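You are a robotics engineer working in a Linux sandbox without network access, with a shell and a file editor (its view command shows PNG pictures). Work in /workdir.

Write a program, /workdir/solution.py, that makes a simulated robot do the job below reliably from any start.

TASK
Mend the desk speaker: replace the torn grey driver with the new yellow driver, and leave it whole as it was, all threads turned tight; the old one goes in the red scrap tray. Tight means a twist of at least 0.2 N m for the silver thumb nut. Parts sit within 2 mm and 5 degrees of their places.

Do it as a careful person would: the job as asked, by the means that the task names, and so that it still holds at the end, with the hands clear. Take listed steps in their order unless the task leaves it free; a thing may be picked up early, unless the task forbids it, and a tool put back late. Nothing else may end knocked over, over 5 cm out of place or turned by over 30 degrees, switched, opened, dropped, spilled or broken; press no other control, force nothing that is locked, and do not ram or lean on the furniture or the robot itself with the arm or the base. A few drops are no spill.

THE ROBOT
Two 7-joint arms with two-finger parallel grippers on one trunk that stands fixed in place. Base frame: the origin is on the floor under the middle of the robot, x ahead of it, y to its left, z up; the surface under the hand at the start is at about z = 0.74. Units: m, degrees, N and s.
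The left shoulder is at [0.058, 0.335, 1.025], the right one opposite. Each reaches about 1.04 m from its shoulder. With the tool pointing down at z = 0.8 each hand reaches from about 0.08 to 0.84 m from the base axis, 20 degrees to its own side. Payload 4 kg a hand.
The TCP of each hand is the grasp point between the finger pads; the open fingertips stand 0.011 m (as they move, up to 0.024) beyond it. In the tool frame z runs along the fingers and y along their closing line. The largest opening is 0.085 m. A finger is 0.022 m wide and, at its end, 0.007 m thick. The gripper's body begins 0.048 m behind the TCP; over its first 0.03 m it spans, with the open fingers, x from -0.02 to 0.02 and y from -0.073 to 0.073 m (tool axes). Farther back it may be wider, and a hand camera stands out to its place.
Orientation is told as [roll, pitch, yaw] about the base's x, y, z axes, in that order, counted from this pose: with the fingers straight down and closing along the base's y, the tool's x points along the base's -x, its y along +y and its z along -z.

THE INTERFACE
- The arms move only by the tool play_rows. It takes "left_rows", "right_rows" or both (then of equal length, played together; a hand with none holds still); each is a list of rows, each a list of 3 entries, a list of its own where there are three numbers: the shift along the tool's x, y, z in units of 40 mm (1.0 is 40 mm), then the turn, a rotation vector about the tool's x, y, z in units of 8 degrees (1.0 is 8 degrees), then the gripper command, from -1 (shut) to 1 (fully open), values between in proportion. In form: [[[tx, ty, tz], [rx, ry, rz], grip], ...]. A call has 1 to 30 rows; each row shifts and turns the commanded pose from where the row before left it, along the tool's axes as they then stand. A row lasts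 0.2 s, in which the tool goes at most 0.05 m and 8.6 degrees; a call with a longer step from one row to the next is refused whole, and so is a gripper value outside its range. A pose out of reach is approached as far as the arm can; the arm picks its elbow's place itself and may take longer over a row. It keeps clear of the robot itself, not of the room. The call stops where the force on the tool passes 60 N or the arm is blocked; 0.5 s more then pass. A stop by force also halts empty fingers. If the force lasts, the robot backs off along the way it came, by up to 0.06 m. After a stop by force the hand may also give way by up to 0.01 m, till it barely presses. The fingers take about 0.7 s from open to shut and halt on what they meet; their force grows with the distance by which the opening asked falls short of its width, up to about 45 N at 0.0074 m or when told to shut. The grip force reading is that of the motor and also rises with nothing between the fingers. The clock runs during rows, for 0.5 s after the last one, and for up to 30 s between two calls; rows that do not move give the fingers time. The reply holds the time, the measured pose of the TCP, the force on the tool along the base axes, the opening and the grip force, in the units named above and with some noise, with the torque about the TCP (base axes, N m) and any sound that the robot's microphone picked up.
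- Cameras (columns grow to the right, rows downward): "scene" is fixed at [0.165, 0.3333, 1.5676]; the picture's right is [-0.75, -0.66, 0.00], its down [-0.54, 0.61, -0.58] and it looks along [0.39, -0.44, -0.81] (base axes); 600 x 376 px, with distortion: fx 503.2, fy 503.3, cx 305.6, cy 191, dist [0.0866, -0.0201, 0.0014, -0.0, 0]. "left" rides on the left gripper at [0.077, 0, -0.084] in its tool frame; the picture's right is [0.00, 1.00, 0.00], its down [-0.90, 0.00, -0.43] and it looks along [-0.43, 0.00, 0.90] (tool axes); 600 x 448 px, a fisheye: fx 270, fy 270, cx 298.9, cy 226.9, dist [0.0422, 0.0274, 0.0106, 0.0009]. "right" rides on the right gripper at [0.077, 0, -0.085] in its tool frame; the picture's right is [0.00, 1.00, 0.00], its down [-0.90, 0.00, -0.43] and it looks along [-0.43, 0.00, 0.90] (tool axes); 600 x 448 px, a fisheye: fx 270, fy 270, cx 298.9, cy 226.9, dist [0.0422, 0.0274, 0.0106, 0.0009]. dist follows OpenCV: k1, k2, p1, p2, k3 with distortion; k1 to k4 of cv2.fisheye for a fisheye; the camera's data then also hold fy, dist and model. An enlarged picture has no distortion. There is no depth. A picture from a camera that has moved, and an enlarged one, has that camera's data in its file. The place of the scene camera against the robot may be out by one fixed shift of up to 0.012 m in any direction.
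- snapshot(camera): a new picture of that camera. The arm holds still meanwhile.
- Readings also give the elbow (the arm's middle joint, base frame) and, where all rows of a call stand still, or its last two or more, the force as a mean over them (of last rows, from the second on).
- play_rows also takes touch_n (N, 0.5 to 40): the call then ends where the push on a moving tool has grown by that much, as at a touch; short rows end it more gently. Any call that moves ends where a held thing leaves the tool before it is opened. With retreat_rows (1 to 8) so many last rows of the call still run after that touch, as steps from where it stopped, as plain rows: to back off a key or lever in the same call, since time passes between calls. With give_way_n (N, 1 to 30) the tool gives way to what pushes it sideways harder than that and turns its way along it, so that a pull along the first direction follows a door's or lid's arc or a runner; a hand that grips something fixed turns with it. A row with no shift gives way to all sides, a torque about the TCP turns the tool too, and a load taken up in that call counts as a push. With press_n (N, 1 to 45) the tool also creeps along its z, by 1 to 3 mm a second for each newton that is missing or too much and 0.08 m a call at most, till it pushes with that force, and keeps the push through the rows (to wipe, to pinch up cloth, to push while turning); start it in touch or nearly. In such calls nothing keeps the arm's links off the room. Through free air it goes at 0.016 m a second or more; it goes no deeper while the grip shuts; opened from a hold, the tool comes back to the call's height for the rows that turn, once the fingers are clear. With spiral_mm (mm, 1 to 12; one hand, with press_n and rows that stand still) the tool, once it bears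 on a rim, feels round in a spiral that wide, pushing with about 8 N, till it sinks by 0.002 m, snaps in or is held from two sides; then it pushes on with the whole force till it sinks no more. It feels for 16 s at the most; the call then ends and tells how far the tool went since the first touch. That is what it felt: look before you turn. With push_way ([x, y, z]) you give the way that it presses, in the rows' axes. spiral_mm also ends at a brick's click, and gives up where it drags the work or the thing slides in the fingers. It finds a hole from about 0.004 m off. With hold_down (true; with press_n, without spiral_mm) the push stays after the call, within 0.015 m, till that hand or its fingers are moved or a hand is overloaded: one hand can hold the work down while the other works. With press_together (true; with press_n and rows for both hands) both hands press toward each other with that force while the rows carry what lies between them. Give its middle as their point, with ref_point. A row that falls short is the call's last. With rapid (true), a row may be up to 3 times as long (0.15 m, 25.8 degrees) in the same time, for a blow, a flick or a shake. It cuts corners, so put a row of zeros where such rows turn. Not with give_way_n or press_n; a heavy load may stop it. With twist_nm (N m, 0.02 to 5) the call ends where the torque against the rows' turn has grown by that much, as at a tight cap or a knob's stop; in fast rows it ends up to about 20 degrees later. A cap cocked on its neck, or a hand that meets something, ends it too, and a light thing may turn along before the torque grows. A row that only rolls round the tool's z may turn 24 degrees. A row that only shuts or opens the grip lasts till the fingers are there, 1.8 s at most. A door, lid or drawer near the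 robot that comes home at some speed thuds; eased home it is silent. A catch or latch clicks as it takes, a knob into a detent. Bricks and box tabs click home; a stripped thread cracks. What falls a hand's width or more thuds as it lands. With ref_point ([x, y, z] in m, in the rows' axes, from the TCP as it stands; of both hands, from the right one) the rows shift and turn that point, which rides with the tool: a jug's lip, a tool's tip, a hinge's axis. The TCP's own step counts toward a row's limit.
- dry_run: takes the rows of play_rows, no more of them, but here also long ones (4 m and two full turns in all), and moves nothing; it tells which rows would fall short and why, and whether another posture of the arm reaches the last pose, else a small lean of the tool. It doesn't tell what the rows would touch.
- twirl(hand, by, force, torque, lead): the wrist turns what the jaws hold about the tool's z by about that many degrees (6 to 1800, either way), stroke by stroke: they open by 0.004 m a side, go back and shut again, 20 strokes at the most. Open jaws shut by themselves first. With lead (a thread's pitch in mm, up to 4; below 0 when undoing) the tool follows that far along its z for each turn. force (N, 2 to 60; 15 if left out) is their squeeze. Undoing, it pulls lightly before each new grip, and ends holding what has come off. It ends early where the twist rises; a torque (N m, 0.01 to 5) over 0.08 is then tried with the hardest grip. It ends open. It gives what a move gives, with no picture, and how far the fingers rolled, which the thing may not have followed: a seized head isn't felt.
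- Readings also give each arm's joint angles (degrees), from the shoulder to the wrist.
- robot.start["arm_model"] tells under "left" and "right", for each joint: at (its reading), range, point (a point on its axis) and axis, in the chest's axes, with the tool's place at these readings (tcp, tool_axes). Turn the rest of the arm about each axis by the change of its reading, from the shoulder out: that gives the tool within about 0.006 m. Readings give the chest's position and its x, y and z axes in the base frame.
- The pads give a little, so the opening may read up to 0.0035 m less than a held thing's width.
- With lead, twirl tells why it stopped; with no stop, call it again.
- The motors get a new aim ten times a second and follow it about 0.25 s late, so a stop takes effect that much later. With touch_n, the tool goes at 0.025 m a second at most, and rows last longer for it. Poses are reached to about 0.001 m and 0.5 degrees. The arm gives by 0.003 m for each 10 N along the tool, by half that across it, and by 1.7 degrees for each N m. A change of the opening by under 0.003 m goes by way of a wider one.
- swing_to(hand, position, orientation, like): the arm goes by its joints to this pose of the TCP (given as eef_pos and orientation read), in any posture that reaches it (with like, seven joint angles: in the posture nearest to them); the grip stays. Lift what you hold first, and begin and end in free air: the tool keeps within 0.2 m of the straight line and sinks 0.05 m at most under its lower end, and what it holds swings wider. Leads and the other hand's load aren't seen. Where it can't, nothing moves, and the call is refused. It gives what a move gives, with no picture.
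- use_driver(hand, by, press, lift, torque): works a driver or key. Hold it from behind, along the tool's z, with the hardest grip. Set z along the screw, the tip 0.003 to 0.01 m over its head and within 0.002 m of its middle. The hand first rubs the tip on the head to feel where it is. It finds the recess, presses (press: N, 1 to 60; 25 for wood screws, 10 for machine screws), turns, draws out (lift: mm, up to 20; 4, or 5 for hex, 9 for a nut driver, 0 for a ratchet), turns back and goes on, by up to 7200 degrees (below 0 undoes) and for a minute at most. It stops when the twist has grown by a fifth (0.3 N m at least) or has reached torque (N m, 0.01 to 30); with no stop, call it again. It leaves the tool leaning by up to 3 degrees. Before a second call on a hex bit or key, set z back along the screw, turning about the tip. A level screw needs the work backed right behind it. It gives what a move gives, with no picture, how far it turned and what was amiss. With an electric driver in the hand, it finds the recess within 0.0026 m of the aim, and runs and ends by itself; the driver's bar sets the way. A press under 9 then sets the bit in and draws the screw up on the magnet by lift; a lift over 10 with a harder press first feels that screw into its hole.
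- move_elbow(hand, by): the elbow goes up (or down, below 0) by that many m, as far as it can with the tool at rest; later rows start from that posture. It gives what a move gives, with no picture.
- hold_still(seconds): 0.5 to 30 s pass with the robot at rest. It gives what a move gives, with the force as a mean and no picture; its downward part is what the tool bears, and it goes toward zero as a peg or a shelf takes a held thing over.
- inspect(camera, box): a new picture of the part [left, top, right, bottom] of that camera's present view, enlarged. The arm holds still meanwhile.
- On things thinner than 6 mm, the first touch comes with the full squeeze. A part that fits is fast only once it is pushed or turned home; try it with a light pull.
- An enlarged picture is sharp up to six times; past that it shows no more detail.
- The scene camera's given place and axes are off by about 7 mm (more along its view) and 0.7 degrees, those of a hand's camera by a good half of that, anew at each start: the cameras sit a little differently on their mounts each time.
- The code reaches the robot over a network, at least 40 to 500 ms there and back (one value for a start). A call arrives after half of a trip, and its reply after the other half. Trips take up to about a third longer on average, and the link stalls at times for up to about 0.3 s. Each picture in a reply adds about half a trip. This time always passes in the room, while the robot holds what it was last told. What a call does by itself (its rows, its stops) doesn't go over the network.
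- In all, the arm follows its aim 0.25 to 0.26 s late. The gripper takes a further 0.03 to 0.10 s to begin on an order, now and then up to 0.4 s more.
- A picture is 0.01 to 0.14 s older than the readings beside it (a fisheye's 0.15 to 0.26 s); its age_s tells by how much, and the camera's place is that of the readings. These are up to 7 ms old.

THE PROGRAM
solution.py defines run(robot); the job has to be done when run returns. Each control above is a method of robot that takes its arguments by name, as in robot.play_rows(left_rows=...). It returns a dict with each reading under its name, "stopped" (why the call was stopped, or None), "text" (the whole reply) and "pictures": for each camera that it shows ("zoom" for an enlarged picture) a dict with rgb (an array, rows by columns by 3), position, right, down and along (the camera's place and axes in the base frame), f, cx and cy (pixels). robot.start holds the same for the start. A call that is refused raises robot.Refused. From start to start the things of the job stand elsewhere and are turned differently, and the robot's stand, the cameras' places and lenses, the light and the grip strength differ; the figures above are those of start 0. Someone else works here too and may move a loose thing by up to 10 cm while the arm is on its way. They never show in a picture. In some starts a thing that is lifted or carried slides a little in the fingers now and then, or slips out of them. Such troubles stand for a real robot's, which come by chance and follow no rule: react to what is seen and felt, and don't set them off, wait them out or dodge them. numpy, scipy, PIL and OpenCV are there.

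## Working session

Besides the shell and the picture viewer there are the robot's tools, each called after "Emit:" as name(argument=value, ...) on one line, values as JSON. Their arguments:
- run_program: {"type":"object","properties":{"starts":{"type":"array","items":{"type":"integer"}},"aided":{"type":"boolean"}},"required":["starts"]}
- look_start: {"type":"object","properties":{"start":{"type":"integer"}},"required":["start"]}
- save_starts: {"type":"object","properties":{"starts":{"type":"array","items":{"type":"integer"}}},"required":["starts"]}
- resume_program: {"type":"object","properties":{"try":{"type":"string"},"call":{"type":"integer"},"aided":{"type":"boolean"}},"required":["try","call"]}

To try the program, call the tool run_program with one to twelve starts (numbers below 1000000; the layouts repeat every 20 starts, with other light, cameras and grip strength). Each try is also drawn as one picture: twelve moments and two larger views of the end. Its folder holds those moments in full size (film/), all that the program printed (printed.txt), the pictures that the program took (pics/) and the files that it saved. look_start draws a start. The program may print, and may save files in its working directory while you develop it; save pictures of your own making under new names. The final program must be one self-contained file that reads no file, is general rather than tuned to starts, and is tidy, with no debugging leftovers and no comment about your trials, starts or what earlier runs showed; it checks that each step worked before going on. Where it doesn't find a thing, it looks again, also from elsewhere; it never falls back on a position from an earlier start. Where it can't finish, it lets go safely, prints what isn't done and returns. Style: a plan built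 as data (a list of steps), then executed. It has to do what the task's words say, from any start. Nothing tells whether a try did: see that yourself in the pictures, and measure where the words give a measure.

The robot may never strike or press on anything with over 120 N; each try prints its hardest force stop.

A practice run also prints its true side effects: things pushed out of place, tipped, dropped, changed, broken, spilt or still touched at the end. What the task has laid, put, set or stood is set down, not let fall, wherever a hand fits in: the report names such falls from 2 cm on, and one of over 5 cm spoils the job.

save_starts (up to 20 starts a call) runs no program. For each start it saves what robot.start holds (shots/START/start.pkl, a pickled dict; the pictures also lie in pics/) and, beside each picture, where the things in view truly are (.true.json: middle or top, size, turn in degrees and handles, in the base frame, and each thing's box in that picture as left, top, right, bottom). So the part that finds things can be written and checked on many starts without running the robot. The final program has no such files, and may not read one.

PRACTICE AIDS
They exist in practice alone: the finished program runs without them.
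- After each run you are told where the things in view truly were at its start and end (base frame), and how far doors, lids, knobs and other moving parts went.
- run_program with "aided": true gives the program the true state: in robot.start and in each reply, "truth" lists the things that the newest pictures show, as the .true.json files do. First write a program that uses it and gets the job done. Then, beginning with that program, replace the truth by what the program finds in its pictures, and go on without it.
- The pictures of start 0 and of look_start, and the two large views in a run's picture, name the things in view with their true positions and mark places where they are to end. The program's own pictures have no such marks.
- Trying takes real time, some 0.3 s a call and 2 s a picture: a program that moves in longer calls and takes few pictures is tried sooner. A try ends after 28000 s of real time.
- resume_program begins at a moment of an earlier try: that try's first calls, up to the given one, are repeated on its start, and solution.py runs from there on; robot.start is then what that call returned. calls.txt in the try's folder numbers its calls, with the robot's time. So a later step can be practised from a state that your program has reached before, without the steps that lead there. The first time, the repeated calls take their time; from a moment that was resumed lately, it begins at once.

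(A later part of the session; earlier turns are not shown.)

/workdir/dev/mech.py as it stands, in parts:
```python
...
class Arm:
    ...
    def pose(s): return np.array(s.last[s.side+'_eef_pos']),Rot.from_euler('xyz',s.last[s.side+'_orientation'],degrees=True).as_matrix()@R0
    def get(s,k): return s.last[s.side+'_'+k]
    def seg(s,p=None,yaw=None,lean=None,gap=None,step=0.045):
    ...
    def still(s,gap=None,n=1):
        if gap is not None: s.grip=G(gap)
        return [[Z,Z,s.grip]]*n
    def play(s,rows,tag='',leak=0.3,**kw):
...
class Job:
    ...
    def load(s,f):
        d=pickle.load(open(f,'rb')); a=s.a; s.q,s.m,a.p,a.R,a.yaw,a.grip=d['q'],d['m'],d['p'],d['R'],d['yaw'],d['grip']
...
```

```bash
cd /workdir && ls && ls dev runs && cat dev/mech.py && cat solution.py | tail -n 120
```

```text
dev
pics
runs
shots
solution.py
start0
dev:
base.py
fit0.py
fit1.py
fit2.py
mech.py
mont.py
pk.py
swivel.py
topdown.py

runs:
002_start0
003_start0
004_start10
004_start7
004_start8
005_start0
006_start0
007_start0
import numpy as np, cv2, pickle, os
from scipy.spatial.transform import Rotation as Rot
from scipy.optimize import least_squares
np.set_printoptions(precision=4, suppress=True, linewidth=160)
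R0=np.diag([-1.0,1,-1]); Z=[0,0,0]
def ori(yaw,lean=0): return Rot.from_euler('yz',[lean,yaw],degrees=True).as_matrix()@R0
def G(gap): return float(np.clip(gap/0.085*2-1,-1,1))
def tip(g): return float(np.interp(g,[0,.024,.04,.058,.07,.085],[.024,.0238,.0224,.0194,.0162,.0109]))
def unit(d): return np.array([np.cos(np.radians(d)),np.sin(np.radians(d))])
def az(p): return np.degrees(np.arctan2(p[1]+0.335,p[0]-0.058))
class Arm:
    def __init__(s,robot,side):
        s.r,s.side,s.last,s.grip=robot,side,robot.start,1.0
        s.p,s.R=s.pose(); s.yaw=s.last[side+'_orientation'][2]; s.lean=0
    def pose(s): return np.array(s.last[s.side+'_eef_pos']),Rot.from_euler('xyz',s.last[s.side+'_orientation'],degrees=True).as_matrix()@R0
    def get(s,k): return s.last[s.side+'_'+k]
    def seg(s,p=None,yaw=None,lean=None,gap=None,step=0.045):
        p=s.p if p is None else np.array(p,float); yaw=s.yaw if yaw is None else yaw; lean=s.lean if lean is None else lean
        if gap is not None: s.grip=G(gap)
        d=np.linalg.norm(p-s.p); rows=[]
        if d<0.003 and abs(yaw-s.yaw)>9 and lean==s.lean==0:
            E=ori(s.yaw); rows.append([list(s.R.T@(p-s.p)*[1,1,0]/0.04),list(Rot.from_matrix(s.R.T@E).as_rotvec(degrees=True)/8),s.grip])
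            n=int(np.ceil(abs(yaw-s.yaw)/22))
            rows+=[[[0,0,-(p[2]-s.p[2])/n/0.04],[0,0,-(yaw-s.yaw)/n/8],s.grip] for i in range(n)]
        else:
            n=int(max(1,np.ceil(d/step),np.ceil(np.hypot(yaw-s.yaw,lean-s.lean)/7.8))); R=s.R
            for i in range(1,n+1):
                Rn=ori(s.yaw+(yaw-s.yaw)*i/n,s.lean+(lean-s.lean)*i/n)
                rows.append([list(R.T@(p-s.p)/n/0.04),list(Rot.from_matrix(R.T@Rn).as_rotvec(degrees=True)/8),s.grip]); R=Rn
        s.p,s.yaw,s.lean,s.R=p,yaw,lean,ori(yaw,lean)
        return [[[float(v) for v in a],[float(v) for v in b],g] for a,b,g in rows]
    def still(s,gap=None,n=1):
        if gap is not None: s.grip=G(gap)
        return [[Z,Z,s.grip]]*n
    def play(s,rows,tag='',leak=0.3,**kw):
        for i in range(0,len(rows),30):
            s.last=s.r.play_rows(**{s.side+'_rows':rows[i:i+30]},**kw)
            if s.last['stopped']: break
        p,R=s.pose(); l=s.last
        print('%-9s'%tag,l['time'],p,'err',np.round((p-s.p)*1e3,1),np.round(Rot.from_matrix(R@s.R.T).as_rotvec(degrees=True),1),'F',s.get('ft_force'),'Tz',s.get('wrist_torque')[2],'gap',s.get('finger_gap'),s.get('grasp_force'),'j7',s.get('joint angles')[6],'elb',s.get('elbow')[1],(l['stopped'] or '')[:150],l.get('sound',''))
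        if l['stopped']:
            s.yaw+=Rot.from_matrix(R@s.R.T).as_rotvec(degrees=True)[2]; s.p=p; s.R=R
        else:
            s.p=s.p+leak*(p-s.p); s.R=Rot.from_rotvec(leak*Rot.from_matrix(R@s.R.T).as_rotvec()).as_matrix()@s.R
        return l
    def go(s,p=None,yaw=None,lean=None,gap=None,step=0.045,tag='',**kw): return s.play(s.seg(p,yaw,lean,gap,step),tag,**kw)
    def z(s,z): return [s.p[0],s.p[1],z]
class View:
    def __init__(s,p):
        s.pic=p; s.img=cv2.GaussianBlur(p['rgb'].astype(np.float32),(0,0),1.0)
        s.R=Rot.from_matrix(np.column_stack([p['right'],p['down'],p['along']])).as_matrix(); s.p=np.array(p['position'])
    def project(s,X,m):
        R=s.R@Rot.from_rotvec(m[3:]).as_matrix(); c=(X-(s.p+s.R@m[:3]))@R
        return np.stack([s.pic['cx']+s.pic['f']*c[...,0]/c[...,2],s.pic['cy']+s.pic['f']*c[...,1]/c[...,2]],-1)
def ring(r,cx,z,n=40,cy=0):
    a=np.linspace(0,2*np.pi,n,endpoint=False); N=np.stack([np.cos(a),np.sin(a),0*a],1)
    return N*r+[cx,cy,z],N
def rect(l,w,z,n=25,r=0.01,cx=0):
    P=[];N=[]
    for sx in(1,-1):
        for t in np.linspace(-w/2+r,w/2-r,n): P.append([cx+sx*l/2,t,z]);N.append([sx,0,0])
        for t in np.linspace(-l/2+r,l/2-r,n): P.append([cx+t,sx*w/2,z]);N.append([0,sx,0])
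    return np.array(P),np.array(N,float)
def place(q,P,N):
    R=Rot.from_euler('z',q[2]).as_matrix(); return P@R.T+[q[0],q[1],0],N@R.T
def edges(v,m,P,N,w,reach):
    uv=v.project(P,m); T=np.cross([0,0,1],N)
    t=v.project(P+1e-4*T,m)-uv; n=np.stack([t[:,1],-t[:,0]],1); n/=np.linalg.norm(n,axis=1,keepdims=True)
    d=v.project(P+1e-4*N,m)-uv; sc=(d*n).sum(1)/1e-4; n*=np.sign(sc)[:,None]; sc=abs(sc)
    K=int(np.ceil(reach*np.median(sc)*2))+3; s=np.arange(-K,K+1)*0.5
    S=(uv[:,None]+s[None,:,None]*n[:,None]).astype(np.float32)
    pr=cv2.remap(v.img,S[...,0],S[...,1],cv2.INTER_LINEAR,borderMode=cv2.BORDER_REPLICATE)@np.array(w,np.float32)
    g=pr[:,:-4]-pr[:,4:]; s=s[2:-2]
    i=np.clip(g.argmax(1),1,len(s)-2); k=np.arange(len(P)); a,b,c=g[k,i-1],g[k,i],g[k,i+1]
    off=s[i]+0.25*np.clip((a-c)/np.minimum(a-2*b+c,-1e-6),-2,2)
    return uv+off[:,None]*n,n,b*((uv>3)&(uv<596)).all(1),sc
CAB=[(rect(.2,.11,.812),[1,0.3,-0.3],1),(ring(.017,.071,.8125,cy=.012),[-.33]*3,0)]
def fitcab(V,q,m,cal=False,reaches=(0.004,0.002,0.001)):
    x=np.r_[q,m]
    for reach in reaches:
        obs=[]
        for v in V:
            for (P0,N0),w,sil in CAB:
                P,N=place(x,P0,N0); uv,n,b,sc=edges(v,x[3:],P,N,w,reach); ok=b>8
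                if sil: ok&=((v.p-P)*N).sum(1)<0
                obs.append((v,P0[ok],uv[ok],n[ok]))
        x0=x.copy()
        def raw(y):
            y=y if cal else np.r_[y,m]
            return np.concatenate([((v.project(place(y,P,P)[0],y[3:])-uv)*n).sum(1) for v,P,uv,n in obs])
        def res(y):
            r=raw(y); c=reach*400; return np.r_[np.sign(r)*c*np.sqrt(np.log1p((r/c)**2)),(y-x0[:len(y)])*20]
        y=least_squares(res,x if cal else x[:3],x_scale=1e-3).x; x[:len(y)]=y
    r=raw(y); print('   cab',x[:2],np.degrees(x[2]).round(2),'inl',(abs(r)<1).sum(),len(r),np.median(abs(r)).round(2),*((x[3:6]*1e3,np.degrees(x[6:])) if cal else ()))
    return x[:3],x[3:]
class Job:
    def __init__(s,robot):
        s.r=robot; s.a=Arm(robot,'right'); s.n=0
    def pic(s,tag,box=(150,60,450,360),show=()):
        r=s.r.inspect(camera='right',box=list(box)) if box else s.r.snapshot(camera='right')
        p=list(r['pictures'].values())[0]
        pickle.dump(dict(pic=p,truth=r.get('truth'),last={k:v for k,v in s.a.last.items() if k!='pictures'},mount=getattr(s,'m',None)),open('z_%s.pkl'%tag,'wb'))
        s.truth=r.get('truth',[])
        for t in s.truth:
            if any(n in t['name'] for n in show) and 'centre' in t: print('      ',t['name'],t['centre'],t['yaw'],t['tilt'])
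        return View(p)
    def at(s,d): return s.q[:2]+d*unit(np.degrees(s.q[2]))
    def psi(s):
        n=az(s.at(-0.024))-180; t=np.degrees(s.q[2]); return n+(t-n+90)%180-90
    def relook(s,tag,show=()):
        s.q,_=fitcab([s.pic(tag,show=show)],s.q,s.m)
    def save(s,tag):
        a=s.a; pickle.dump(dict(q=s.q,m=s.m,p=a.p,R=a.R,yaw=a.yaw,grip=a.grip,time=a.last['time']),open('s_%s.pkl'%tag,'wb'))
    def load(s,f):
        d=pickle.load(open(f,'rb')); a=s.a; s.q,s.m,a.p,a.R,a.yaw,a.grip=d['q'],d['m'],d['p'],d['R'],d['yaw'],d['grip']
    def park(s,name,xy,yaw,drop,w,zt=0.90,z0=0.74):
        a=s.a
        a.play(a.seg(a.z(zt),step=0.02),'lift'); s.pic('hand_'+name,(150,100,450,400))
        a.play(a.seg([*xy,zt],yaw)+a.seg([*xy,z0+drop+0.006]),'over')
        a.go([*xy,z0+drop-0.004],step=0.002,touch_n=3,tag='set'); print('   set at',a.p[2]-drop)
        a.play(a.still(w+0.012)+a.seg(a.z(z0+drop+0.045)),'free'); s.pic('table_'+name,(150,100,450,400))
        a.go(a.z(zt),tag='up')
        p,R=s.pose(); l=s.last
        print('%-9s'%tag,l['time'],p,'err',np.round((p-s.p)*1e3,1),np.round(Rot.from_matrix(R@s.R.T).as_rotvec(degrees=True),1),'F',s.get('ft_force'),'Tz',s.get('wrist_torque')[2],'gap',s.get('finger_gap'),s.get('grasp_force'),'j7',s.get('joint angles')[6],'elb',s.get('elbow')[1],(l['stopped'] or '')[:150],l.get('sound',''))
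        if l['stopped']:
            s.yaw+=Rot.from_matrix(R@s.R.T).as_rotvec(degrees=True)[2]; s.p=p; s.R=R
        else:
            s.p=s.p+leak*(p-s.p); s.R=Rot.from_rotvec(leak*Rot.from_matrix(R@s.R.T).as_rotvec()).as_matrix()@s.R
        return l
    def go(s,p=None,yaw=None,lean=None,gap=None,step=0.045,tag='',**kw): return s.play(s.seg(p,yaw,lean,gap,step),tag,**kw)
    def z(s,z): return [s.p[0],s.p[1],z]
class View:
    def __init__(s,p):
        s.pic=p; s.img=cv2.GaussianBlur(p['rgb'].astype(np.float32),(0,0),1.0)
        s.R=Rot.from_matrix(np.column_stack([p['right'],p['down'],p['along']])).as_matrix(); s.p=np.array(p['position'])
    def project(s,X,m):
        R=s.R@Rot.from_rotvec(m[3:]).as_matrix(); c=(X-(s.p+s.R@m[:3]))@R
        return np.stack([s.pic['cx']+s.pic['f']*c[...,0]/c[...,2],s.pic['cy']+s.pic['f']*c[...,1]/c[...,2]],-1)
def ring(r,cx,z,n=40,cy=0):
    a=np.linspace(0,2*np.pi,n,endpoint=False); N=np.stack([np.cos(a),np.sin(a),0*a],1)
    return N*r+[cx,cy,z],N
def rect(l,w,z,n=25,r=0.01,cx=0):
    P=[];N=[]
    for sx in(1,-1):
        for t in np.linspace(-w/2+r,w/2-r,n): P.append([cx+sx*l/2,t,z]);N.append([sx,0,0])
        for t in np.linspace(-l/2+r,l/2-r,n): P.append([cx+t,sx*w/2,z]);N.append([0,sx,0])
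    return np.array(P),np.array(N,float)
def place(q,P,N):
    R=Rot.from_euler('z',q[2]).as_matrix(); return P@R.T+[q[0],q[1],0],N@R.T
def edges(v,m,P,N,w,reach):
    uv=v.project(P,m); T=np.cross([0,0,1],N)
    t=v.project(P+1e-4*T,m)-uv; n=np.stack([t[:,1],-t[:,0]],1); n/=np.linalg.norm(n,axis=1,keepdims=True)
    d=v.project(P+1e-4*N,m)-uv; sc=(d*n).sum(1)/1e-4; n*=np.sign(sc)[:,None]; sc=abs(sc)
    K=int(np.ceil(reach*np.median(sc)*2))+3; s=np.arange(-K,K+1)*0.5
    S=(uv[:,None]+s[None,:,None]*n[:,None]).astype(np.float32)
    pr=cv2.remap(v.img,S[...,0],S[...,1],cv2.INTER_LINEAR,borderMode=cv2.BORDER_REPLICATE)@np.array(w,np.float32)
    g=pr[:,:-4]-pr[:,4:]; s=s[2:-2]
    i=np.clip(g.argmax(1),1,len(s)-2); k=np.arange(len(P)); a,b,c=g[k,i-1],g[k,i],g[k,i+1]
    off=s[i]+0.25*np.clip((a-c)/np.minimum(a-2*b+c,-1e-6),-2,2)
    return uv+off[:,None]*n,n,b*((uv>3)&(uv<596)).all(1),sc
CAB=[(rect(.2,.11,.812),[1,0.3,-0.3],1),(ring(.017,.071,.8125,cy=.012),[-.33]*3,0)]
def fitcab(V,q,m,cal=False,reaches=(0.004,0.002,0.001)):
    x=np.r_[q,m]
    for reach in reaches:
        obs=[]
        for v in V:
            for (P0,N0),w,sil in CAB:
                P,N=place(x,P0,N0); uv,n,b,sc=edges(v,x[3:],P,N,w,reach); ok=b>8
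                if sil: ok&=((v.p-P)*N).sum(1)<0
                obs.append((v,P0[ok],uv[ok],n[ok]))
        x0=x.copy()
        def raw(y):
            y=y if cal else np.r_[y,m]
            return np.concatenate([((v.project(place(y,P,P)[0],y[3:])-uv)*n).sum(1) for v,P,uv,n in obs])
        def res(y):
            r=raw(y); c=reach*400; return np.r_[np.sign(r)*c*np.sqrt(np.log1p((r/c)**2)),(y-x0[:len(y)])*20]
        y=least_squares(res,x if cal else x[:3],x_scale=1e-3).x; x[:len(y)]=y
    r=raw(y); print('   cab',x[:2],np.degrees(x[2]).round(2),'inl',(abs(r)<1).sum(),len(r),np.median(abs(r)).round(2),*((x[3:6]*1e3,np.degrees(x[6:])) if cal else ()))
    return x[:3],x[3:]
class Job:
    def __init__(s,robot):
        s.r=robot; s.a=Arm(robot,'right'); s.n=0
    def pic(s,tag,box=(150,60,450,360),show=()):
        r=s.r.inspect(camera='right',box=list(box)) if box else s.r.snapshot(camera='right')
        p=list(r['pictures'].values())[0]
        pickle.dump(dict(pic=p,truth=r.get('truth'),last={k:v for k,v in s.a.last.items() if k!='pictures'},mount=getattr(s,'m',None)),open('z_%s.pkl'%tag,'wb'))
        s.truth=r.get('truth',[])
        for t in s.truth:
            if any(n in t['name'] for n in show) and 'centre' in t: print('      ',t['name'],t['centre'],t['yaw'],t['tilt'])
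        return View(p)
    def at(s,d): return s.q[:2]+d*unit(np.degrees(s.q[2]))
    def psi(s):
        n=az(s.at(-0.024))-180; t=np.degrees(s.q[2]); return n+(t-n+90)%180-90
    def relook(s,tag,show=()):
        s.q,_=fitcab([s.pic(tag,show=show)],s.q,s.m)
    def save(s,tag):
        a=s.a; pickle.dump(dict(q=s.q,m=s.m,p=a.p,R=a.R,yaw=a.yaw,grip=a.grip,time=a.last['time']),open('s_%s.pkl'%tag,'wb'))
    def load(s,f):
        d=pickle.load(open(f,'rb')); a=s.a; s.q,s.m,a.p,a.R,a.yaw,a.grip=d['q'],d['m'],d['p'],d['R'],d['yaw'],d['grip']
    def park(s,name,xy,yaw,drop,w,zt=0.90,z0=0.74):
        a=s.a
        a.play(a.seg(a.z(zt),step=0.02),'lift'); s.pic('hand_'+name,(150,100,450,400))
        a.play(a.seg([*xy,zt],yaw)+a.seg([*xy,z0+drop+0.006]),'over')
        a.go([*xy,z0+drop-0.004],step=0.002,touch_n=3,tag='set'); print('   set at',a.p[2]-drop)
        a.play(a.still(w+0.012)+a.seg(a.z(z0+drop+0.045)),'free'); s.pic('table_'+name,(150,100,450,400))
        a.go(a.z(zt),tag='up')
SP={'nutA':(0.39,-0.22),'nutB':(0.39,-0.27),'washA':(0.44,-0.24),'washB':(0.44,-0.29),'grille':(0.372,-0.05),'plate':(0.385,0.11)}
def run(robot):
    j=Job(robot); a=j.a; b=Arm(robot,'left')
    b.go([0.33,0.42,1.08],tag='left')
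    j.q=np.array([0.513,-0.054,np.radians(-93)]); j.m=np.zeros(6)
    c=j.q[:2]; n=az(c)-180; V=[]
    for i,(dy,z,back,side,lean) in enumerate([(90,0.97,0.03,0.05,0),(30,0.91,0.0,-0.04,0),(-30,0.91,0.06,0.0,12),(-90,0.97,0.0,-0.05,0)]):
        y=n+dy; a.go([*(c+back*unit(y)+side*unit(y+90)),z],y,lean,tag='cal'); V.append(j.pic('cal%d'%i,(130,30,470,370)))
    j.q,j.m=fitcab(V,j.q,j.m,True,(0.012,0.006,0.003,0.0015,0.001))
    for name,d in (('nutA',0.023),('nutB',-0.071)):
        y0=az(j.at(d))-360; z=0.840+0.002+tip(0.026)
        a.go([*j.at(d),0.90],y0,0,0.038,tag='above'); j.relook('above_'+name)
        xy=j.at(d); a.go([*xy,z],step=0.01,tag='down')
        for k in range(12):
            z+=0.00075
            a.play(a.still(0 if k==0 else 0.0235)+a.seg([*xy,z],y0+270),'stroke',leak=0.15)
            if k>=6:
                r=a.go([*xy,z+0.010],step=0.002,touch_n=3,tag='pull')
                if not r['stopped']: break
            a.play(a.still(0.033)+a.seg([*xy,z],y0),'back')
        a.play(a.still(0),'squeeze')
        j.park(name,SP[name],j.psi(),0.002+tip(0.026),0.026)
    for name,d,w,z0,up in (('washA',0.023,0.02,0.831,0.0015),('washB',-0.071,0.02,0.831,0.0015),('grille',-0.024,0.057,0.822,0.002),('plate',-0.024,0.06,0.818,0.0)):
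        a.go([*j.at(d),0.90],j.psi(),0,w+0.014,tag='above'); j.relook('above_'+name,('grille','plate','washer','cab'))
        drop=up+tip(w); a.go([*j.at(d),z0+drop],step=0.015,tag='down')
        a.play(a.still(0),'grip')
        j.park(name,SP[name],j.psi(),drop,w)
    a.go([*j.at(-0.024),0.90],j.psi(),0,0.07,tag='above'); j.relook('above_old',('driver','cab'))
    drop=0.0308+tip(0.056); a.go([*j.at(-0.024),0.782+drop],lean=0,step=0.015,tag='down'); a.play(a.still(0),'grip')
    a.play(a.seg(a.z(0.93),step=0.02),'lift'); j.pic('hand_old',(150,100,450,400))
    t=np.array([0.59,0.185]); a.go([*t,0.93],az(t)-180,8,tag='to tray'); j.pic('over_tray',None)
    a.go([*t,0.744+drop+0.01],tag='low'); a.go([*t,0.744+drop-0.006],step=0.002,touch_n=3,tag='set')
    a.play(a.still(0.068)+a.seg(a.z(0.90)),'free'); j.pic('tray',show=('driver',))
    a.go([*j.at(-0.024),0.92],j.psi(),0,0.085,tag='above'); j.relook('empty')
    a.go([0.42,-0.06,1.03],-180,tag='overview'); j.pic('overview',None,('nut','washer','grille','clamp','driver','cab')); j.pic('overview_zoom',(60,0,540,300))
    j.save('apart')
```

View /workdir/start0/pics/000_scene.png

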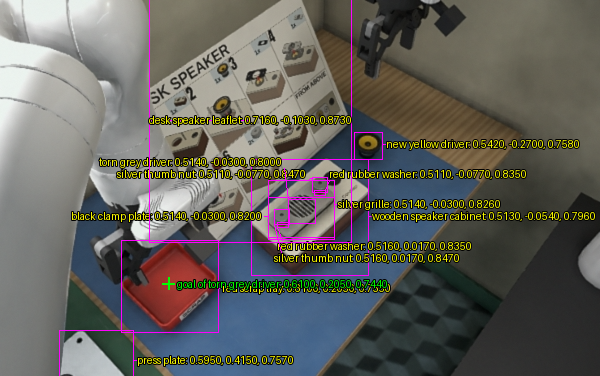

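```bash
cd /workdir && cat dev/pk.py dev/mont.py dev/topdown.py; cat runs/007_start0/printed.txt | tail -n 100 | cut -c1-230; nproc; free -g
```

```text
import sys,pickle,numpy as np,cv2
def sheet(files,cols=4,W=450,out='/tmp/m.png'):
    ims=[]
    for f in files:
        im=pickle.load(open(f,'rb'))['pic']['rgb']; c=np.zeros((600,600,3),np.uint8); c[:im.shape[0],:im.shape[1]]=im
        c=cv2.resize(c,(W,W),interpolation=cv2.INTER_AREA); cv2.putText(c,f.split('/')[-1][2:-4],(4,14),0,0.5,(0,255,0),1); ims.append(c)
    while len(ims)%cols: ims.append(ims[0]*0)
    cv2.imwrite(out,np.vstack([np.hstack(ims[i:i+cols]) for i in range(0,len(ims),cols)])[...,::-1])
if __name__=='__main__': sheet(sys.argv[1:])
import sys
from PIL import Image, ImageDraw
import os
def mont(files, out='/tmp/m.png', cols=3, W=600, H=None):
    ims=[Image.open(f).convert('RGB') for f in files]
    ims=[im.resize((W,int(im.height*W/im.width)),Image.LANCZOS) if im.width!=W else im for im in ims]
    H=H or max(i.height for i in ims)
    rows=(len(ims)+cols-1)//cols
    m=Image.new('RGB',(W*min(cols,len(ims)),H*rows))
    for i,im in enumerate(ims):
        ImageDraw.Draw(im).text((3,3),'/'.join(files[i].split('/')[-3:]),fill=(0,255,0))
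        m.paste(im,((i%cols)*W,(i//cols)*H))
    m.save(out)
if __name__=='__main__':
    a=sys.argv[1:]; cols=3; W=600
    while a[0].startswith('-'):
        if a[0]=='-c': cols=int(a[1])
        if a[0]=='-w': W=int(a[1])
        a=a[2:]
    mont(a,cols=cols,W=W)
import numpy as np, cv2, pickle, json
def project(p, X):
    d=X-p['position']; x=d@p['right']; y=d@p['down']; z=d@p['along']
    if p.get('model')=='fisheye':
        r=np.hypot(x,y); th=np.arctan2(r,z); k=p['dist']
        s=th*(1+k[0]*th**2+k[1]*th**4+k[2]*th**6+k[3]*th**8)/np.maximum(r,1e-9)
        return np.stack([p['cx']+p['f']*x*s,p['cy']+p['fy']*y*s],-1)
    a,b=x/z,y/z
    return np.stack([p['cx']+p['f']*a,p['cy']+p['f']*b],-1)
if __name__=='__main__':
    tiles=[]
    for s in range(20):
        d=pickle.load(open(f'shots/{s}/start.pkl','rb'))
        xs=np.arange(0.9,0.1,-0.0025); ys=np.arange(0.35,-0.77,-0.0025)
        X=np.stack(np.broadcast_arrays(xs[:,None],ys[None,:],0.74),-1)
        p=d['pictures']['right']; uv=project(p,X).astype(np.float32)
        im=cv2.remap(p['rgb'],uv[...,0],uv[...,1],cv2.INTER_LINEAR)
        for x in (0.2,0.4,0.6,0.8): cv2.line(im,(0,int((0.9-x)/0.0025)),(8,int((0.9-x)/0.0025)),(255,255,0))
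        for y in (0.2,0,-0.2,-0.4,-0.6): cv2.line(im,(int((0.35-y)/0.0025),305),(int((0.35-y)/0.0025),320),(255,255,0))
        cv2.putText(im,str(s),(10,20),0,0.7,(0,255,0),2)
        tiles.append(im)
    cv2.imwrite('/tmp/m.png',np.vstack([np.hstack(tiles[i:i+4]) for i in range(0,20,4)])[...,::-1])
stroke    208.3 [0.5158 0.0149 0.8736] err [-1.6  1.   2. ] [ 0.2 -0.1  0.8] F [-4.7, 3.2, 1.0] Tz -0.01 gap 0.0255 6.0 j7 58.7 elb -0.2744  
pull      209.4 [0.5159 0.0148 0.8736] err [-1.5  0.9 -8. ] [0.2 0.  0.5] F [-2.0, 2.1, -0.6] Tz 0.03 gap 0.0255 5.7 j7 58.6 elb -0.2744 stopped in row 2 (right hand): the force on the tool changed by as much as was asked; the com
back      214.6 [0.5187 0.0133 0.8704] err [ 1.3 -0.6 -1.2] [-0.2 -0.2 -0.6] F [-0.1, -0.1, 0.6] Tz -0.02 gap 0.0329 0.2 j7 -142.3 elb 0.0172  
stroke    219.9 [0.5175 0.0132 0.8726] err [ 0.1 -0.7  0.2] [-0.1  0.1 -0.4] F [-2.6, 1.4, 0.4] Tz -0.01 gap 0.0252 9.1 j7 57.1 elb -0.2778  
pull      221.6 [0.5181 0.0127 0.8819] err [ 0.7 -1.2 -0.5] [-0.1 -0.1 -0.5] F [-0.5, -0.2, 0.6] Tz 0.01 gap 0.0252 8.8 j7 57.5 elb -0.2769  
squeeze   222.7 [0.5179 0.0122 0.8822] err [ 0.3 -1.4 -0. ] [-0.1  0.  -0.3] F [-0.4, -0.2, 0.1] Tz 0.03 gap 0.0252 41.7 j7 57.6 elb -0.2769  
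lift      223.6 [0.5181 0.0117 0.9   ] err [ 0.4 -1.5  0. ] [-0.1  0.2  0. ] F [-0.4, -0.4, -0.4] Tz 0.01 gap 0.0252 41.9 j7 59.0 elb -0.278  
over      226.5 [ 0.3898 -0.2712  0.7711] err [-0.2 -1.2 -0.5] [-0.3  0.1  0. ] F [0.8, 1.0, -1.1] Tz -0.01 gap 0.0252 42.1 j7 16.7 elb -0.4625  
set       228.3 [ 0.3899 -0.2702  0.7647] err [-0.1 -0.2  3.1] [-0.3  0.1  0. ] F [-0.9, 0.7, -0.4] Tz -0.02 gap 0.0252 41.8 j7 15.6 elb -0.461 stopped in row 5 (right hand): the force on the tool changed by as much as was asked; 
   set at 0.739075
free      229.7 [ 0.3897 -0.2697  0.8103] err [-0.2  0.5 -0.3] [ 0.4 -0.   0. ] F [0.8, -0.9, -0.5] Tz -0.02 gap 0.0379 0.0 j7 24.0 elb -0.4723  
up        231.1 [ 0.3895 -0.2705  0.8999] err [-0.3 -0.5 -0.1] [ 0.1 -0.3 -0.1] F [0.1, -0.3, 0.1] Tz 0.02 gap 0.0379 0.1 j7 35.6 elb -0.4803  
above     233.1 [ 0.5137 -0.0803  0.9016] err [ 0.3 -0.3  1.6] [ 0.1  0.1 -0.1] F [-0.1, -0.9, -0.2] Tz 0.01 gap 0.034 0.1 j7 26.8 elb -0.3446  
       wooden speaker cabinet [0.514, -0.057, 0.796] -92.0 0
       black clamp plate [0.515, -0.033, 0.82] -92.0 0
       silver grille [0.515, -0.033, 0.826] -92.0 0
       red rubber washer [0.517, 0.014, 0.836] -86.0 0
       red rubber washer [0.514, -0.079, 0.835] -83.0 0
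   cab [ 0.5151 -0.0578] -92.49 inl 94 96 0.31
down      234.6 [ 0.5149 -0.0806  0.856 ] err [ 0.8  0.2 -0.3] [ 0.1 -0.  -0.1] F [0.2, -0.2, 0.4] Tz -0.01 gap 0.034 0.2 j7 24.3 elb -0.3429  
grip      235.9 [ 0.5144 -0.0807  0.8562] err [ 0.  0. -0.] [ 0.1  0.1 -0. ] F [-1.4, -0.4, 0.1] Tz 0.02 gap 0.0196 45.2 j7 24.3 elb -0.3429  
lift      237.1 [ 0.5146 -0.081   0.9014] err [ 0.2 -0.3  1.4] [ 0.2 -0.  -0.1] F [2.0, -0.5, -0.9] Tz -0.03 gap 0.0196 44.8 j7 26.8 elb -0.3424  
over      239.7 [ 0.4396 -0.2402  0.772 ] err [-0.4 -0.2  0.7] [ 0.2 -0.  -0. ] F [-0.1, 0.2, 0.4] Tz -0.01 gap 0.0196 44.0 j7 21.1 elb -0.446  
set       241.5 [ 0.4394 -0.2404  0.7654] err [-0.6 -0.4  4.1] [ 0.2 -0.  -0. ] F [0.3, 1.1, 0.7] Tz -0.06 gap 0.0196 44.4 j7 20.5 elb -0.4436 stopped in row 6 (right hand): the force on the tool changed by as much as was asked; t
   set at 0.7400666666666667
free      242.7 [ 0.4397 -0.2411  0.81  ] err [ 0.3 -0.7 -0.3] [-0.2 -0.4  0. ] F [0.1, 0.5, -0.2] Tz -0.04 gap 0.0325 0.0 j7 25.5 elb -0.4499  
up        244.1 [ 0.439  -0.2407  0.9011] err [-0.5 -0.1  1.1] [-0.1  0.  -0.1] F [-0.5, -0.8, -0.6] Tz -0.02 gap 0.0325 0.1 j7 34.6 elb -0.463  
above     246.7 [0.5204 0.0139 0.899 ] err [ 2.2  0.7 -1. ] [ 0.1  0.1 -0.1] F [-0.8, -0.1, 0.2] Tz -0.02 gap 0.0344 0.0 j7 23.4 elb -0.2641  
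       wooden speaker cabinet [0.514, -0.057, 0.796] -92.0 0
       black clamp plate [0.516, -0.033, 0.82] -92.0 0
       silver grille [0.516, -0.033, 0.826] -92.0 0
       red rubber washer [0.518, 0.014, 0.835] -86.0 0
       red rubber washer [0.439, -0.239, 0.744] -82.0 0
   cab [ 0.5143 -0.0575] -92.42 inl 71 81 0.35
down      249.1 [0.5185 0.0145 0.8548] err [ 1.2  1.1 -1.5] [ 0.   0.2 -0.1] F [-0.5, -0.1, 0.3] Tz 0.0 gap 0.0344 0.0 j7 21.6 elb -0.2632  
grip      250.3 [0.518  0.014  0.8551] err [ 0.4  0.3 -0.8] [ 0.   0.2 -0.1] F [-2.9, -0.7, 0.1] Tz 0.0 gap 0.0199 44.7 j7 21.6 elb -0.2632  
lift      251.6 [0.5182 0.0153 0.899 ] err [ 0.5  1.5 -1. ] [-0.3 -0.1 -0.1] F [-0.4, 0.6, 0.1] Tz -0.01 gap 0.0199 45.3 j7 22.8 elb -0.2634  
over      255.2 [ 0.444  -0.2897  0.8781] err [  4.    0.3 106.8] [-1.  -0.9  0.4] F [0.5, -0.9, -0.3] Tz 0.01 gap 0.0199 44.3 j7 40.8 elb -0.4758 stopped in row 10 (right hand): the arm was blocked (upper arm on something outside
set       268.3 [ 0.4377 -0.2894  0.7642] err [-2.3  0.6  2.9] [-0.1  0.   0.1] F [0.8, -0.1, 1.1] Tz -0.01 gap 0.0199 44.7 j7 28.5 elb -0.4714 stopped in row 29 (right hand): the force on the tool changed by as much as was asked;
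   set at 0.7388666666666667
free      269.8 [ 0.4372 -0.2893  0.8106] err [-0.5  0.1  0.3] [-0.1 -0.1  0. ] F [-0.3, -0.4, 0.0] Tz 0.02 gap 0.0329 0.0 j7 34.5 elb -0.4756  
up        271.1 [ 0.4341 -0.2877  0.9003] err [-3.5  1.7  0.3] [-0.1 -0.2  0. ] F [0.0, -0.3, -0.3] Tz -0.02 gap 0.0329 0.1 j7 43.6 elb -0.4791  
above     273.8 [ 0.518  -0.0354  0.9008] err [ 2.7 -1.9  0.8] [ 0.2 -0.1  0. ] F [-0.4, 0.3, 0.3] Tz -0.02 gap 0.0717 0.0 j7 26.9 elb -0.2997  
       wooden speaker cabinet [0.515, -0.056, 0.796] -92.0 0
       black clamp plate [0.517, -0.033, 0.82] -92.0 0
       silver grille [0.517, -0.033, 0.826] -92.0 0
       red rubber washer [0.438, -0.289, 0.744] -82.0 0
       red rubber washer [0.439, -0.239, 0.744] -82.0 0
   cab [ 0.5154 -0.0572] -92.79 inl 137 140 0.14
down      275.6 [ 0.5169 -0.0341  0.8434] err [ 0.4 -0.8 -0.2] [ 0.1 -0.   0.1] F [-0.2, 0.4, 0.1] Tz 0.04 gap 0.0717 0.0 j7 23.9 elb -0.2948  
grip      277.4 [ 0.5171 -0.0342  0.8443] err [ 0.5 -0.7  0.8] [0.2 0.2 0.1] F [-2.1, 1.4, 0.1] Tz 0.01 gap 0.0569 44.6 j7 24.1 elb -0.298  
lift      279.4 [ 0.5168 -0.0338  0.899 ] err [ 0.  -0.1 -1. ] [0.2 0.1 0.1] F [0.1, -0.1, -1.0] Tz 0.02 gap 0.0569 44.4 j7 26.8 elb -0.3007  
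over      281.9 [ 0.3734 -0.0502  0.769 ] err [ 1.4 -0.2  1.4] [-0.1 -0.1 -0.1] F [0.0, -0.8, 0.0] Tz 0.03 gap 0.0569 44.5 j7 -0.1 elb -0.2669  
set       283.6 [ 0.3729 -0.0489  0.7627] err [0.9 1.1 5.1] [-0.1  0.  -0.1] F [-0.8, -0.8, 0.7] Tz 0.04 gap 0.0569 44.3 j7 -0.7 elb -0.2622 stopped in row 5 (right hand): the force on the tool changed by as much as was asked; the
   set at 0.7411333333333334
free      285.1 [ 0.3715 -0.0492  0.8052] err [-1.4 -0.3 -1.4] [-0.  -0.1  0.1] F [-0.8, -0.6, -0.1] Tz 0.0 gap 0.0688 0.1 j7 3.3 elb -0.2839  
up        286.6 [ 0.3732 -0.05    0.901 ] err [ 0.7 -1.   1. ] [-0.  -0.1 -0. ] F [0.3, -0.4, -0.2] Tz 0.01 gap 0.0688 0.2 j7 11.4 elb -0.3197  
above     288.2 [ 0.5179 -0.037   0.8977] err [ 1.4 -3.7 -2.3] [ 0.   0.  -0.1] F [0.2, -0.2, -0.7] Tz -0.03 gap 0.0738 0.0 j7 26.0 elb -0.3021  
       wooden speaker cabinet [0.515, -0.056, 0.796] -92.0 0
       black clamp plate [0.517, -0.033, 0.82] -92.0 0
       silver grille [0.373, -0.047, 0.745] -93.0 0
       red rubber washer [0.438, -0.289, 0.744] -82.0 0
       red rubber washer [0.439, -0.239, 0.744] -82.0 0
   cab [ 0.5159 -0.0569] -92.88 inl 135 140 0.34
down      290.4 [ 0.5154 -0.0321  0.8367] err [-1.7  0.8 -0.2] [ 0.   0.  -0.1] F [0.0, 0.7, -0.3] Tz 0.0 gap 0.0738 0.0 j7 23.0 elb -0.2907  
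grip      292.1 [ 0.5155 -0.0322  0.8372] err [-1.1  0.5  0.4] [-0.1 -0.1 -0.1] F [-0.4, 0.0, -0.4] Tz -0.02 gap 0.0599 44.6 j7 22.9 elb -0.2907  
lift      293.7 [ 0.5168 -0.0318  0.901 ] err [0.5 0.7 1. ] [-0.  -0.1 -0.1] F [-0.3, -0.5, 0.4] Tz -0.03 gap 0.0599 44.7 j7 26.3 elb -0.2959  
over      296.6 [0.3851 0.1114 0.7643] err [ 0.1  1.4 -0.6] [0.2 0.1 0.3] F [-0.3, -0.1, -1.0] Tz -0.02 gap 0.0599 44.3 j7 0.7 elb -0.1559  
set       298.3 [0.3844 0.1102 0.7596] err [-0.6  0.2  4.7] [0.1 0.1 0.2] F [-0.6, -1.0, -0.1] Tz -0.02 gap 0.0599 44.8 j7 0.4 elb -0.1516 stopped in row 5 (right hand): the force on the tool changed by as much as was asked; the c
   set at 0.7407333333333334
free      299.6 [0.385  0.1099 0.804 ] err [ 0.6 -0.3  0.1] [ 0.1 -0.  -0. ] F [0.3, -0.6, 0.5] Tz -0.04 gap 0.072 0.2 j7 2.5 elb -0.167  
up        301.2 [0.3845 0.1102 0.9012] err [-0.1  0.1  1.2] [ 0.2 -0.  -0. ] F [-0.9, 0.6, -0.3] Tz 0.01 gap 0.072 0.1 j7 6.6 elb -0.1857  
above     302.9 [ 0.5162 -0.0344  0.9001] err [-0.9 -1.5  0.1] [ 0.2 -0.  -0. ] F [-0.3, -0.2, 0.8] Tz -0.02 gap 0.0699 0.1 j7 26.3 elb -0.2996  
       wooden speaker cabinet [0.515, -0.056, 0.796] -92.0 0
       new yellow driver [0.542, -0.27, 0.758] -107.0 0
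       torn grey driver [0.517, -0.033, 0.8] -92.0 0
   cab [ 0.5159 -0.0575] -92.89 inl 138 140 0.13
down      304.9 [ 0.516  -0.0345  0.8323] err [-1.1 -1.  -0.2] [-0.  -0.1 -0. ] F [0.5, 0.0, 0.1] Tz 0.04 gap 0.0699 0.0 j7 23.4 elb -0.2899  
grip      306.7 [ 0.5162 -0.0346  0.8326] err [-0.6 -0.8  0.1] [-0.1  0.  -0. ] F [-1.2, 0.5, 0.3] Tz -0.02 gap 0.0563 45.1 j7 23.5 elb -0.2881  
lift      308.4 [ 0.5161 -0.0351  0.9289] err [-0.5 -1.1 -1.1] [-0.2  0.1 -0. ] F [0.0, -0.5, -1.0] Tz 0.01 gap 0.0563 44.7 j7 27.8 elb -0.2999  
to tray   310.7 [0.591  0.1847 0.9301] err [ 1.  -0.3  0.1] [-0.2  0.2 -0.2] F [0.0, -0.2, -1.5] Tz 0.0 gap 0.0563 44.7 j7 -4.7 elb -0.0806  
low       313.1 [0.5925 0.1859 0.8072] err [2.5 0.9 2.7] [-0.2 -0.1 -0.2] F [-0.1, -0.5, -1.1] Tz -0.01 gap 0.0563 44.1 j7 -11.7 elb -0.1039  
set       315.1 [0.5913 0.1863 0.7959] err [1.3 1.3 7.4] [-0.2 -0.1 -0.2] F [0.4, -0.2, -0.5] Tz 0.0 gap 0.0563 44.4 j7 -12.1 elb -0.1013 stopped in row 7 (right hand): the force on the tool changed by as much as was asked; the co
free      317.5 [0.5907 0.1857 0.9011] err [-0.6 -0.6  1.1] [ 0.1  0.1 -0. ] F [-0.4, -1.2, -0.3] Tz 0.0 gap 0.0687 0.1 j7 -7.6 elb -0.0918  
       new yellow driver [0.542, -0.27, 0.758] -107.0 0
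       torn grey driver [0.594, 0.19, 0.762] -135.0 0
above     319.8 [ 0.5149 -0.0365  0.9186] err [-2.2 -3.  -1.4] [ 0.5 -0.   0.2] F [-1.1, -0.5, -0.1] Tz 0.02 gap 0.0854 0.1 j7 27.3 elb -0.3072  
   cab [ 0.5155 -0.0579] -92.64 inl 140 140 0.14
overview  323.1 [ 0.4208 -0.0604  1.03  ] err [ 0.8 -0.4  0. ] [ 0.1  0.1 -0.3] F [0.3, 0.6, 0.3] Tz 0.01 gap 0.0854 0.0 j7 -50.4 elb -0.3019  
       wooden speaker cabinet [0.515, -0.056, 0.796] -92.0 0
       new yellow driver [0.542, -0.27, 0.758] -107.0 0
       black clamp plate [0.384, 0.11, 0.742] -92.0 0
       silver grille [0.373, -0.047, 0.745] -93.0 0
       red rubber washer [0.438, -0.289, 0.744] -82.0 0
       red rubber washer [0.439, -0.239, 0.744] -82.0 0
       silver thumb nut [0.39, -0.269, 0.747] 131.0 0
       silver thumb nut [0.389, -0.219, 0.747] 131.0 0
       torn grey driver [0.594, 0.19, 0.762] -135.0 0
       black thumb nut [0.382, 0.539, 0.747] -90.0 0
       black thumb nut [0.382, 0.601, 0.747] -90.0 0
2
               total        used        free      shared  buff/cache   available
Mem:               3           0           3           0           0           3
Swap:              0           0           0
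```

```bash
cd /workdir && cp solution.py dev/exp007.py && cat > /tmp/run.py <<'EOF'
def run(robot):
    j=Job(robot); a=j.a; j.load('/workdir/runs/007_start0/s_apart.pkl')
    a.play(a.still(),'still',leak=0); a.play(a.still(),'still',leak=0)
    a.p,a.R=a.pose()
    for p,y in (([0.5,0.05,0.92],-180),([0.42,-0.15,0.92],-250),([0.52,-0.05,0.90],-92)):
        a.play(a.seg(p,y),'fast',leak=0)
        for k in range(3): a.play(a.still(),'still',leak=0)
    for p,y in (([0.5,0.05,0.92],-180),([0.42,-0.15,0.92],-250),([0.52,-0.05,0.90],-92)):
        a.play(a.seg(p,y)+a.still(n=3),'fast+3',leak=0)
        a.play(a.still(n=2),'still',leak=0)
    for d in ([0.001,0,0],[0.001,0,0],[-0.001,0,0],[0,0.0005,0],[0,0.0005,0],[0,-0.002,0],[0,0,-0.001]):
        a.play(a.seg(a.p+d)+a.still(n=1),'small',leak=0)
    a.play(a.seg([0.45,-0.2,0.92],-100)+a.still(n=2),'right',leak=0); print(a.get('elbow'),a.get('joint angles'))
    a.last=robot.move_elbow(hand='right',by=0.1); print(a.last['text'][:300]); print(a.last['time'],a.get('elbow'),a.get('joint angles'))
    a.play(a.still(),'still',leak=0)
    a.play(a.seg([0.45,-0.25,0.85],-100)+a.still(n=2),'right',leak=0); print(a.get('elbow'),a.get('joint angles'))
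    a.play(a.seg([0.45,-0.2,0.92],-100)+a.still(n=2),'right',leak=0); print(a.get('elbow'),a.get('joint angles'))
    for y in (-140,-180,-220,-260,-300,-260,-220,-180,-140):
        a.play(a.seg([0.45,-0.2,0.92],y)+a.still(n=1),'roll',leak=0); print(a.get('elbow'),a.get('joint angles'))
EOF
cat dev/mech.py /tmp/run.py > solution.py; tail -n 3 runs/007_start0/calls.txt
```

```text
131 323.1 s play_rows
132 323.3 s snapshot
133 323.6 s inspect
```

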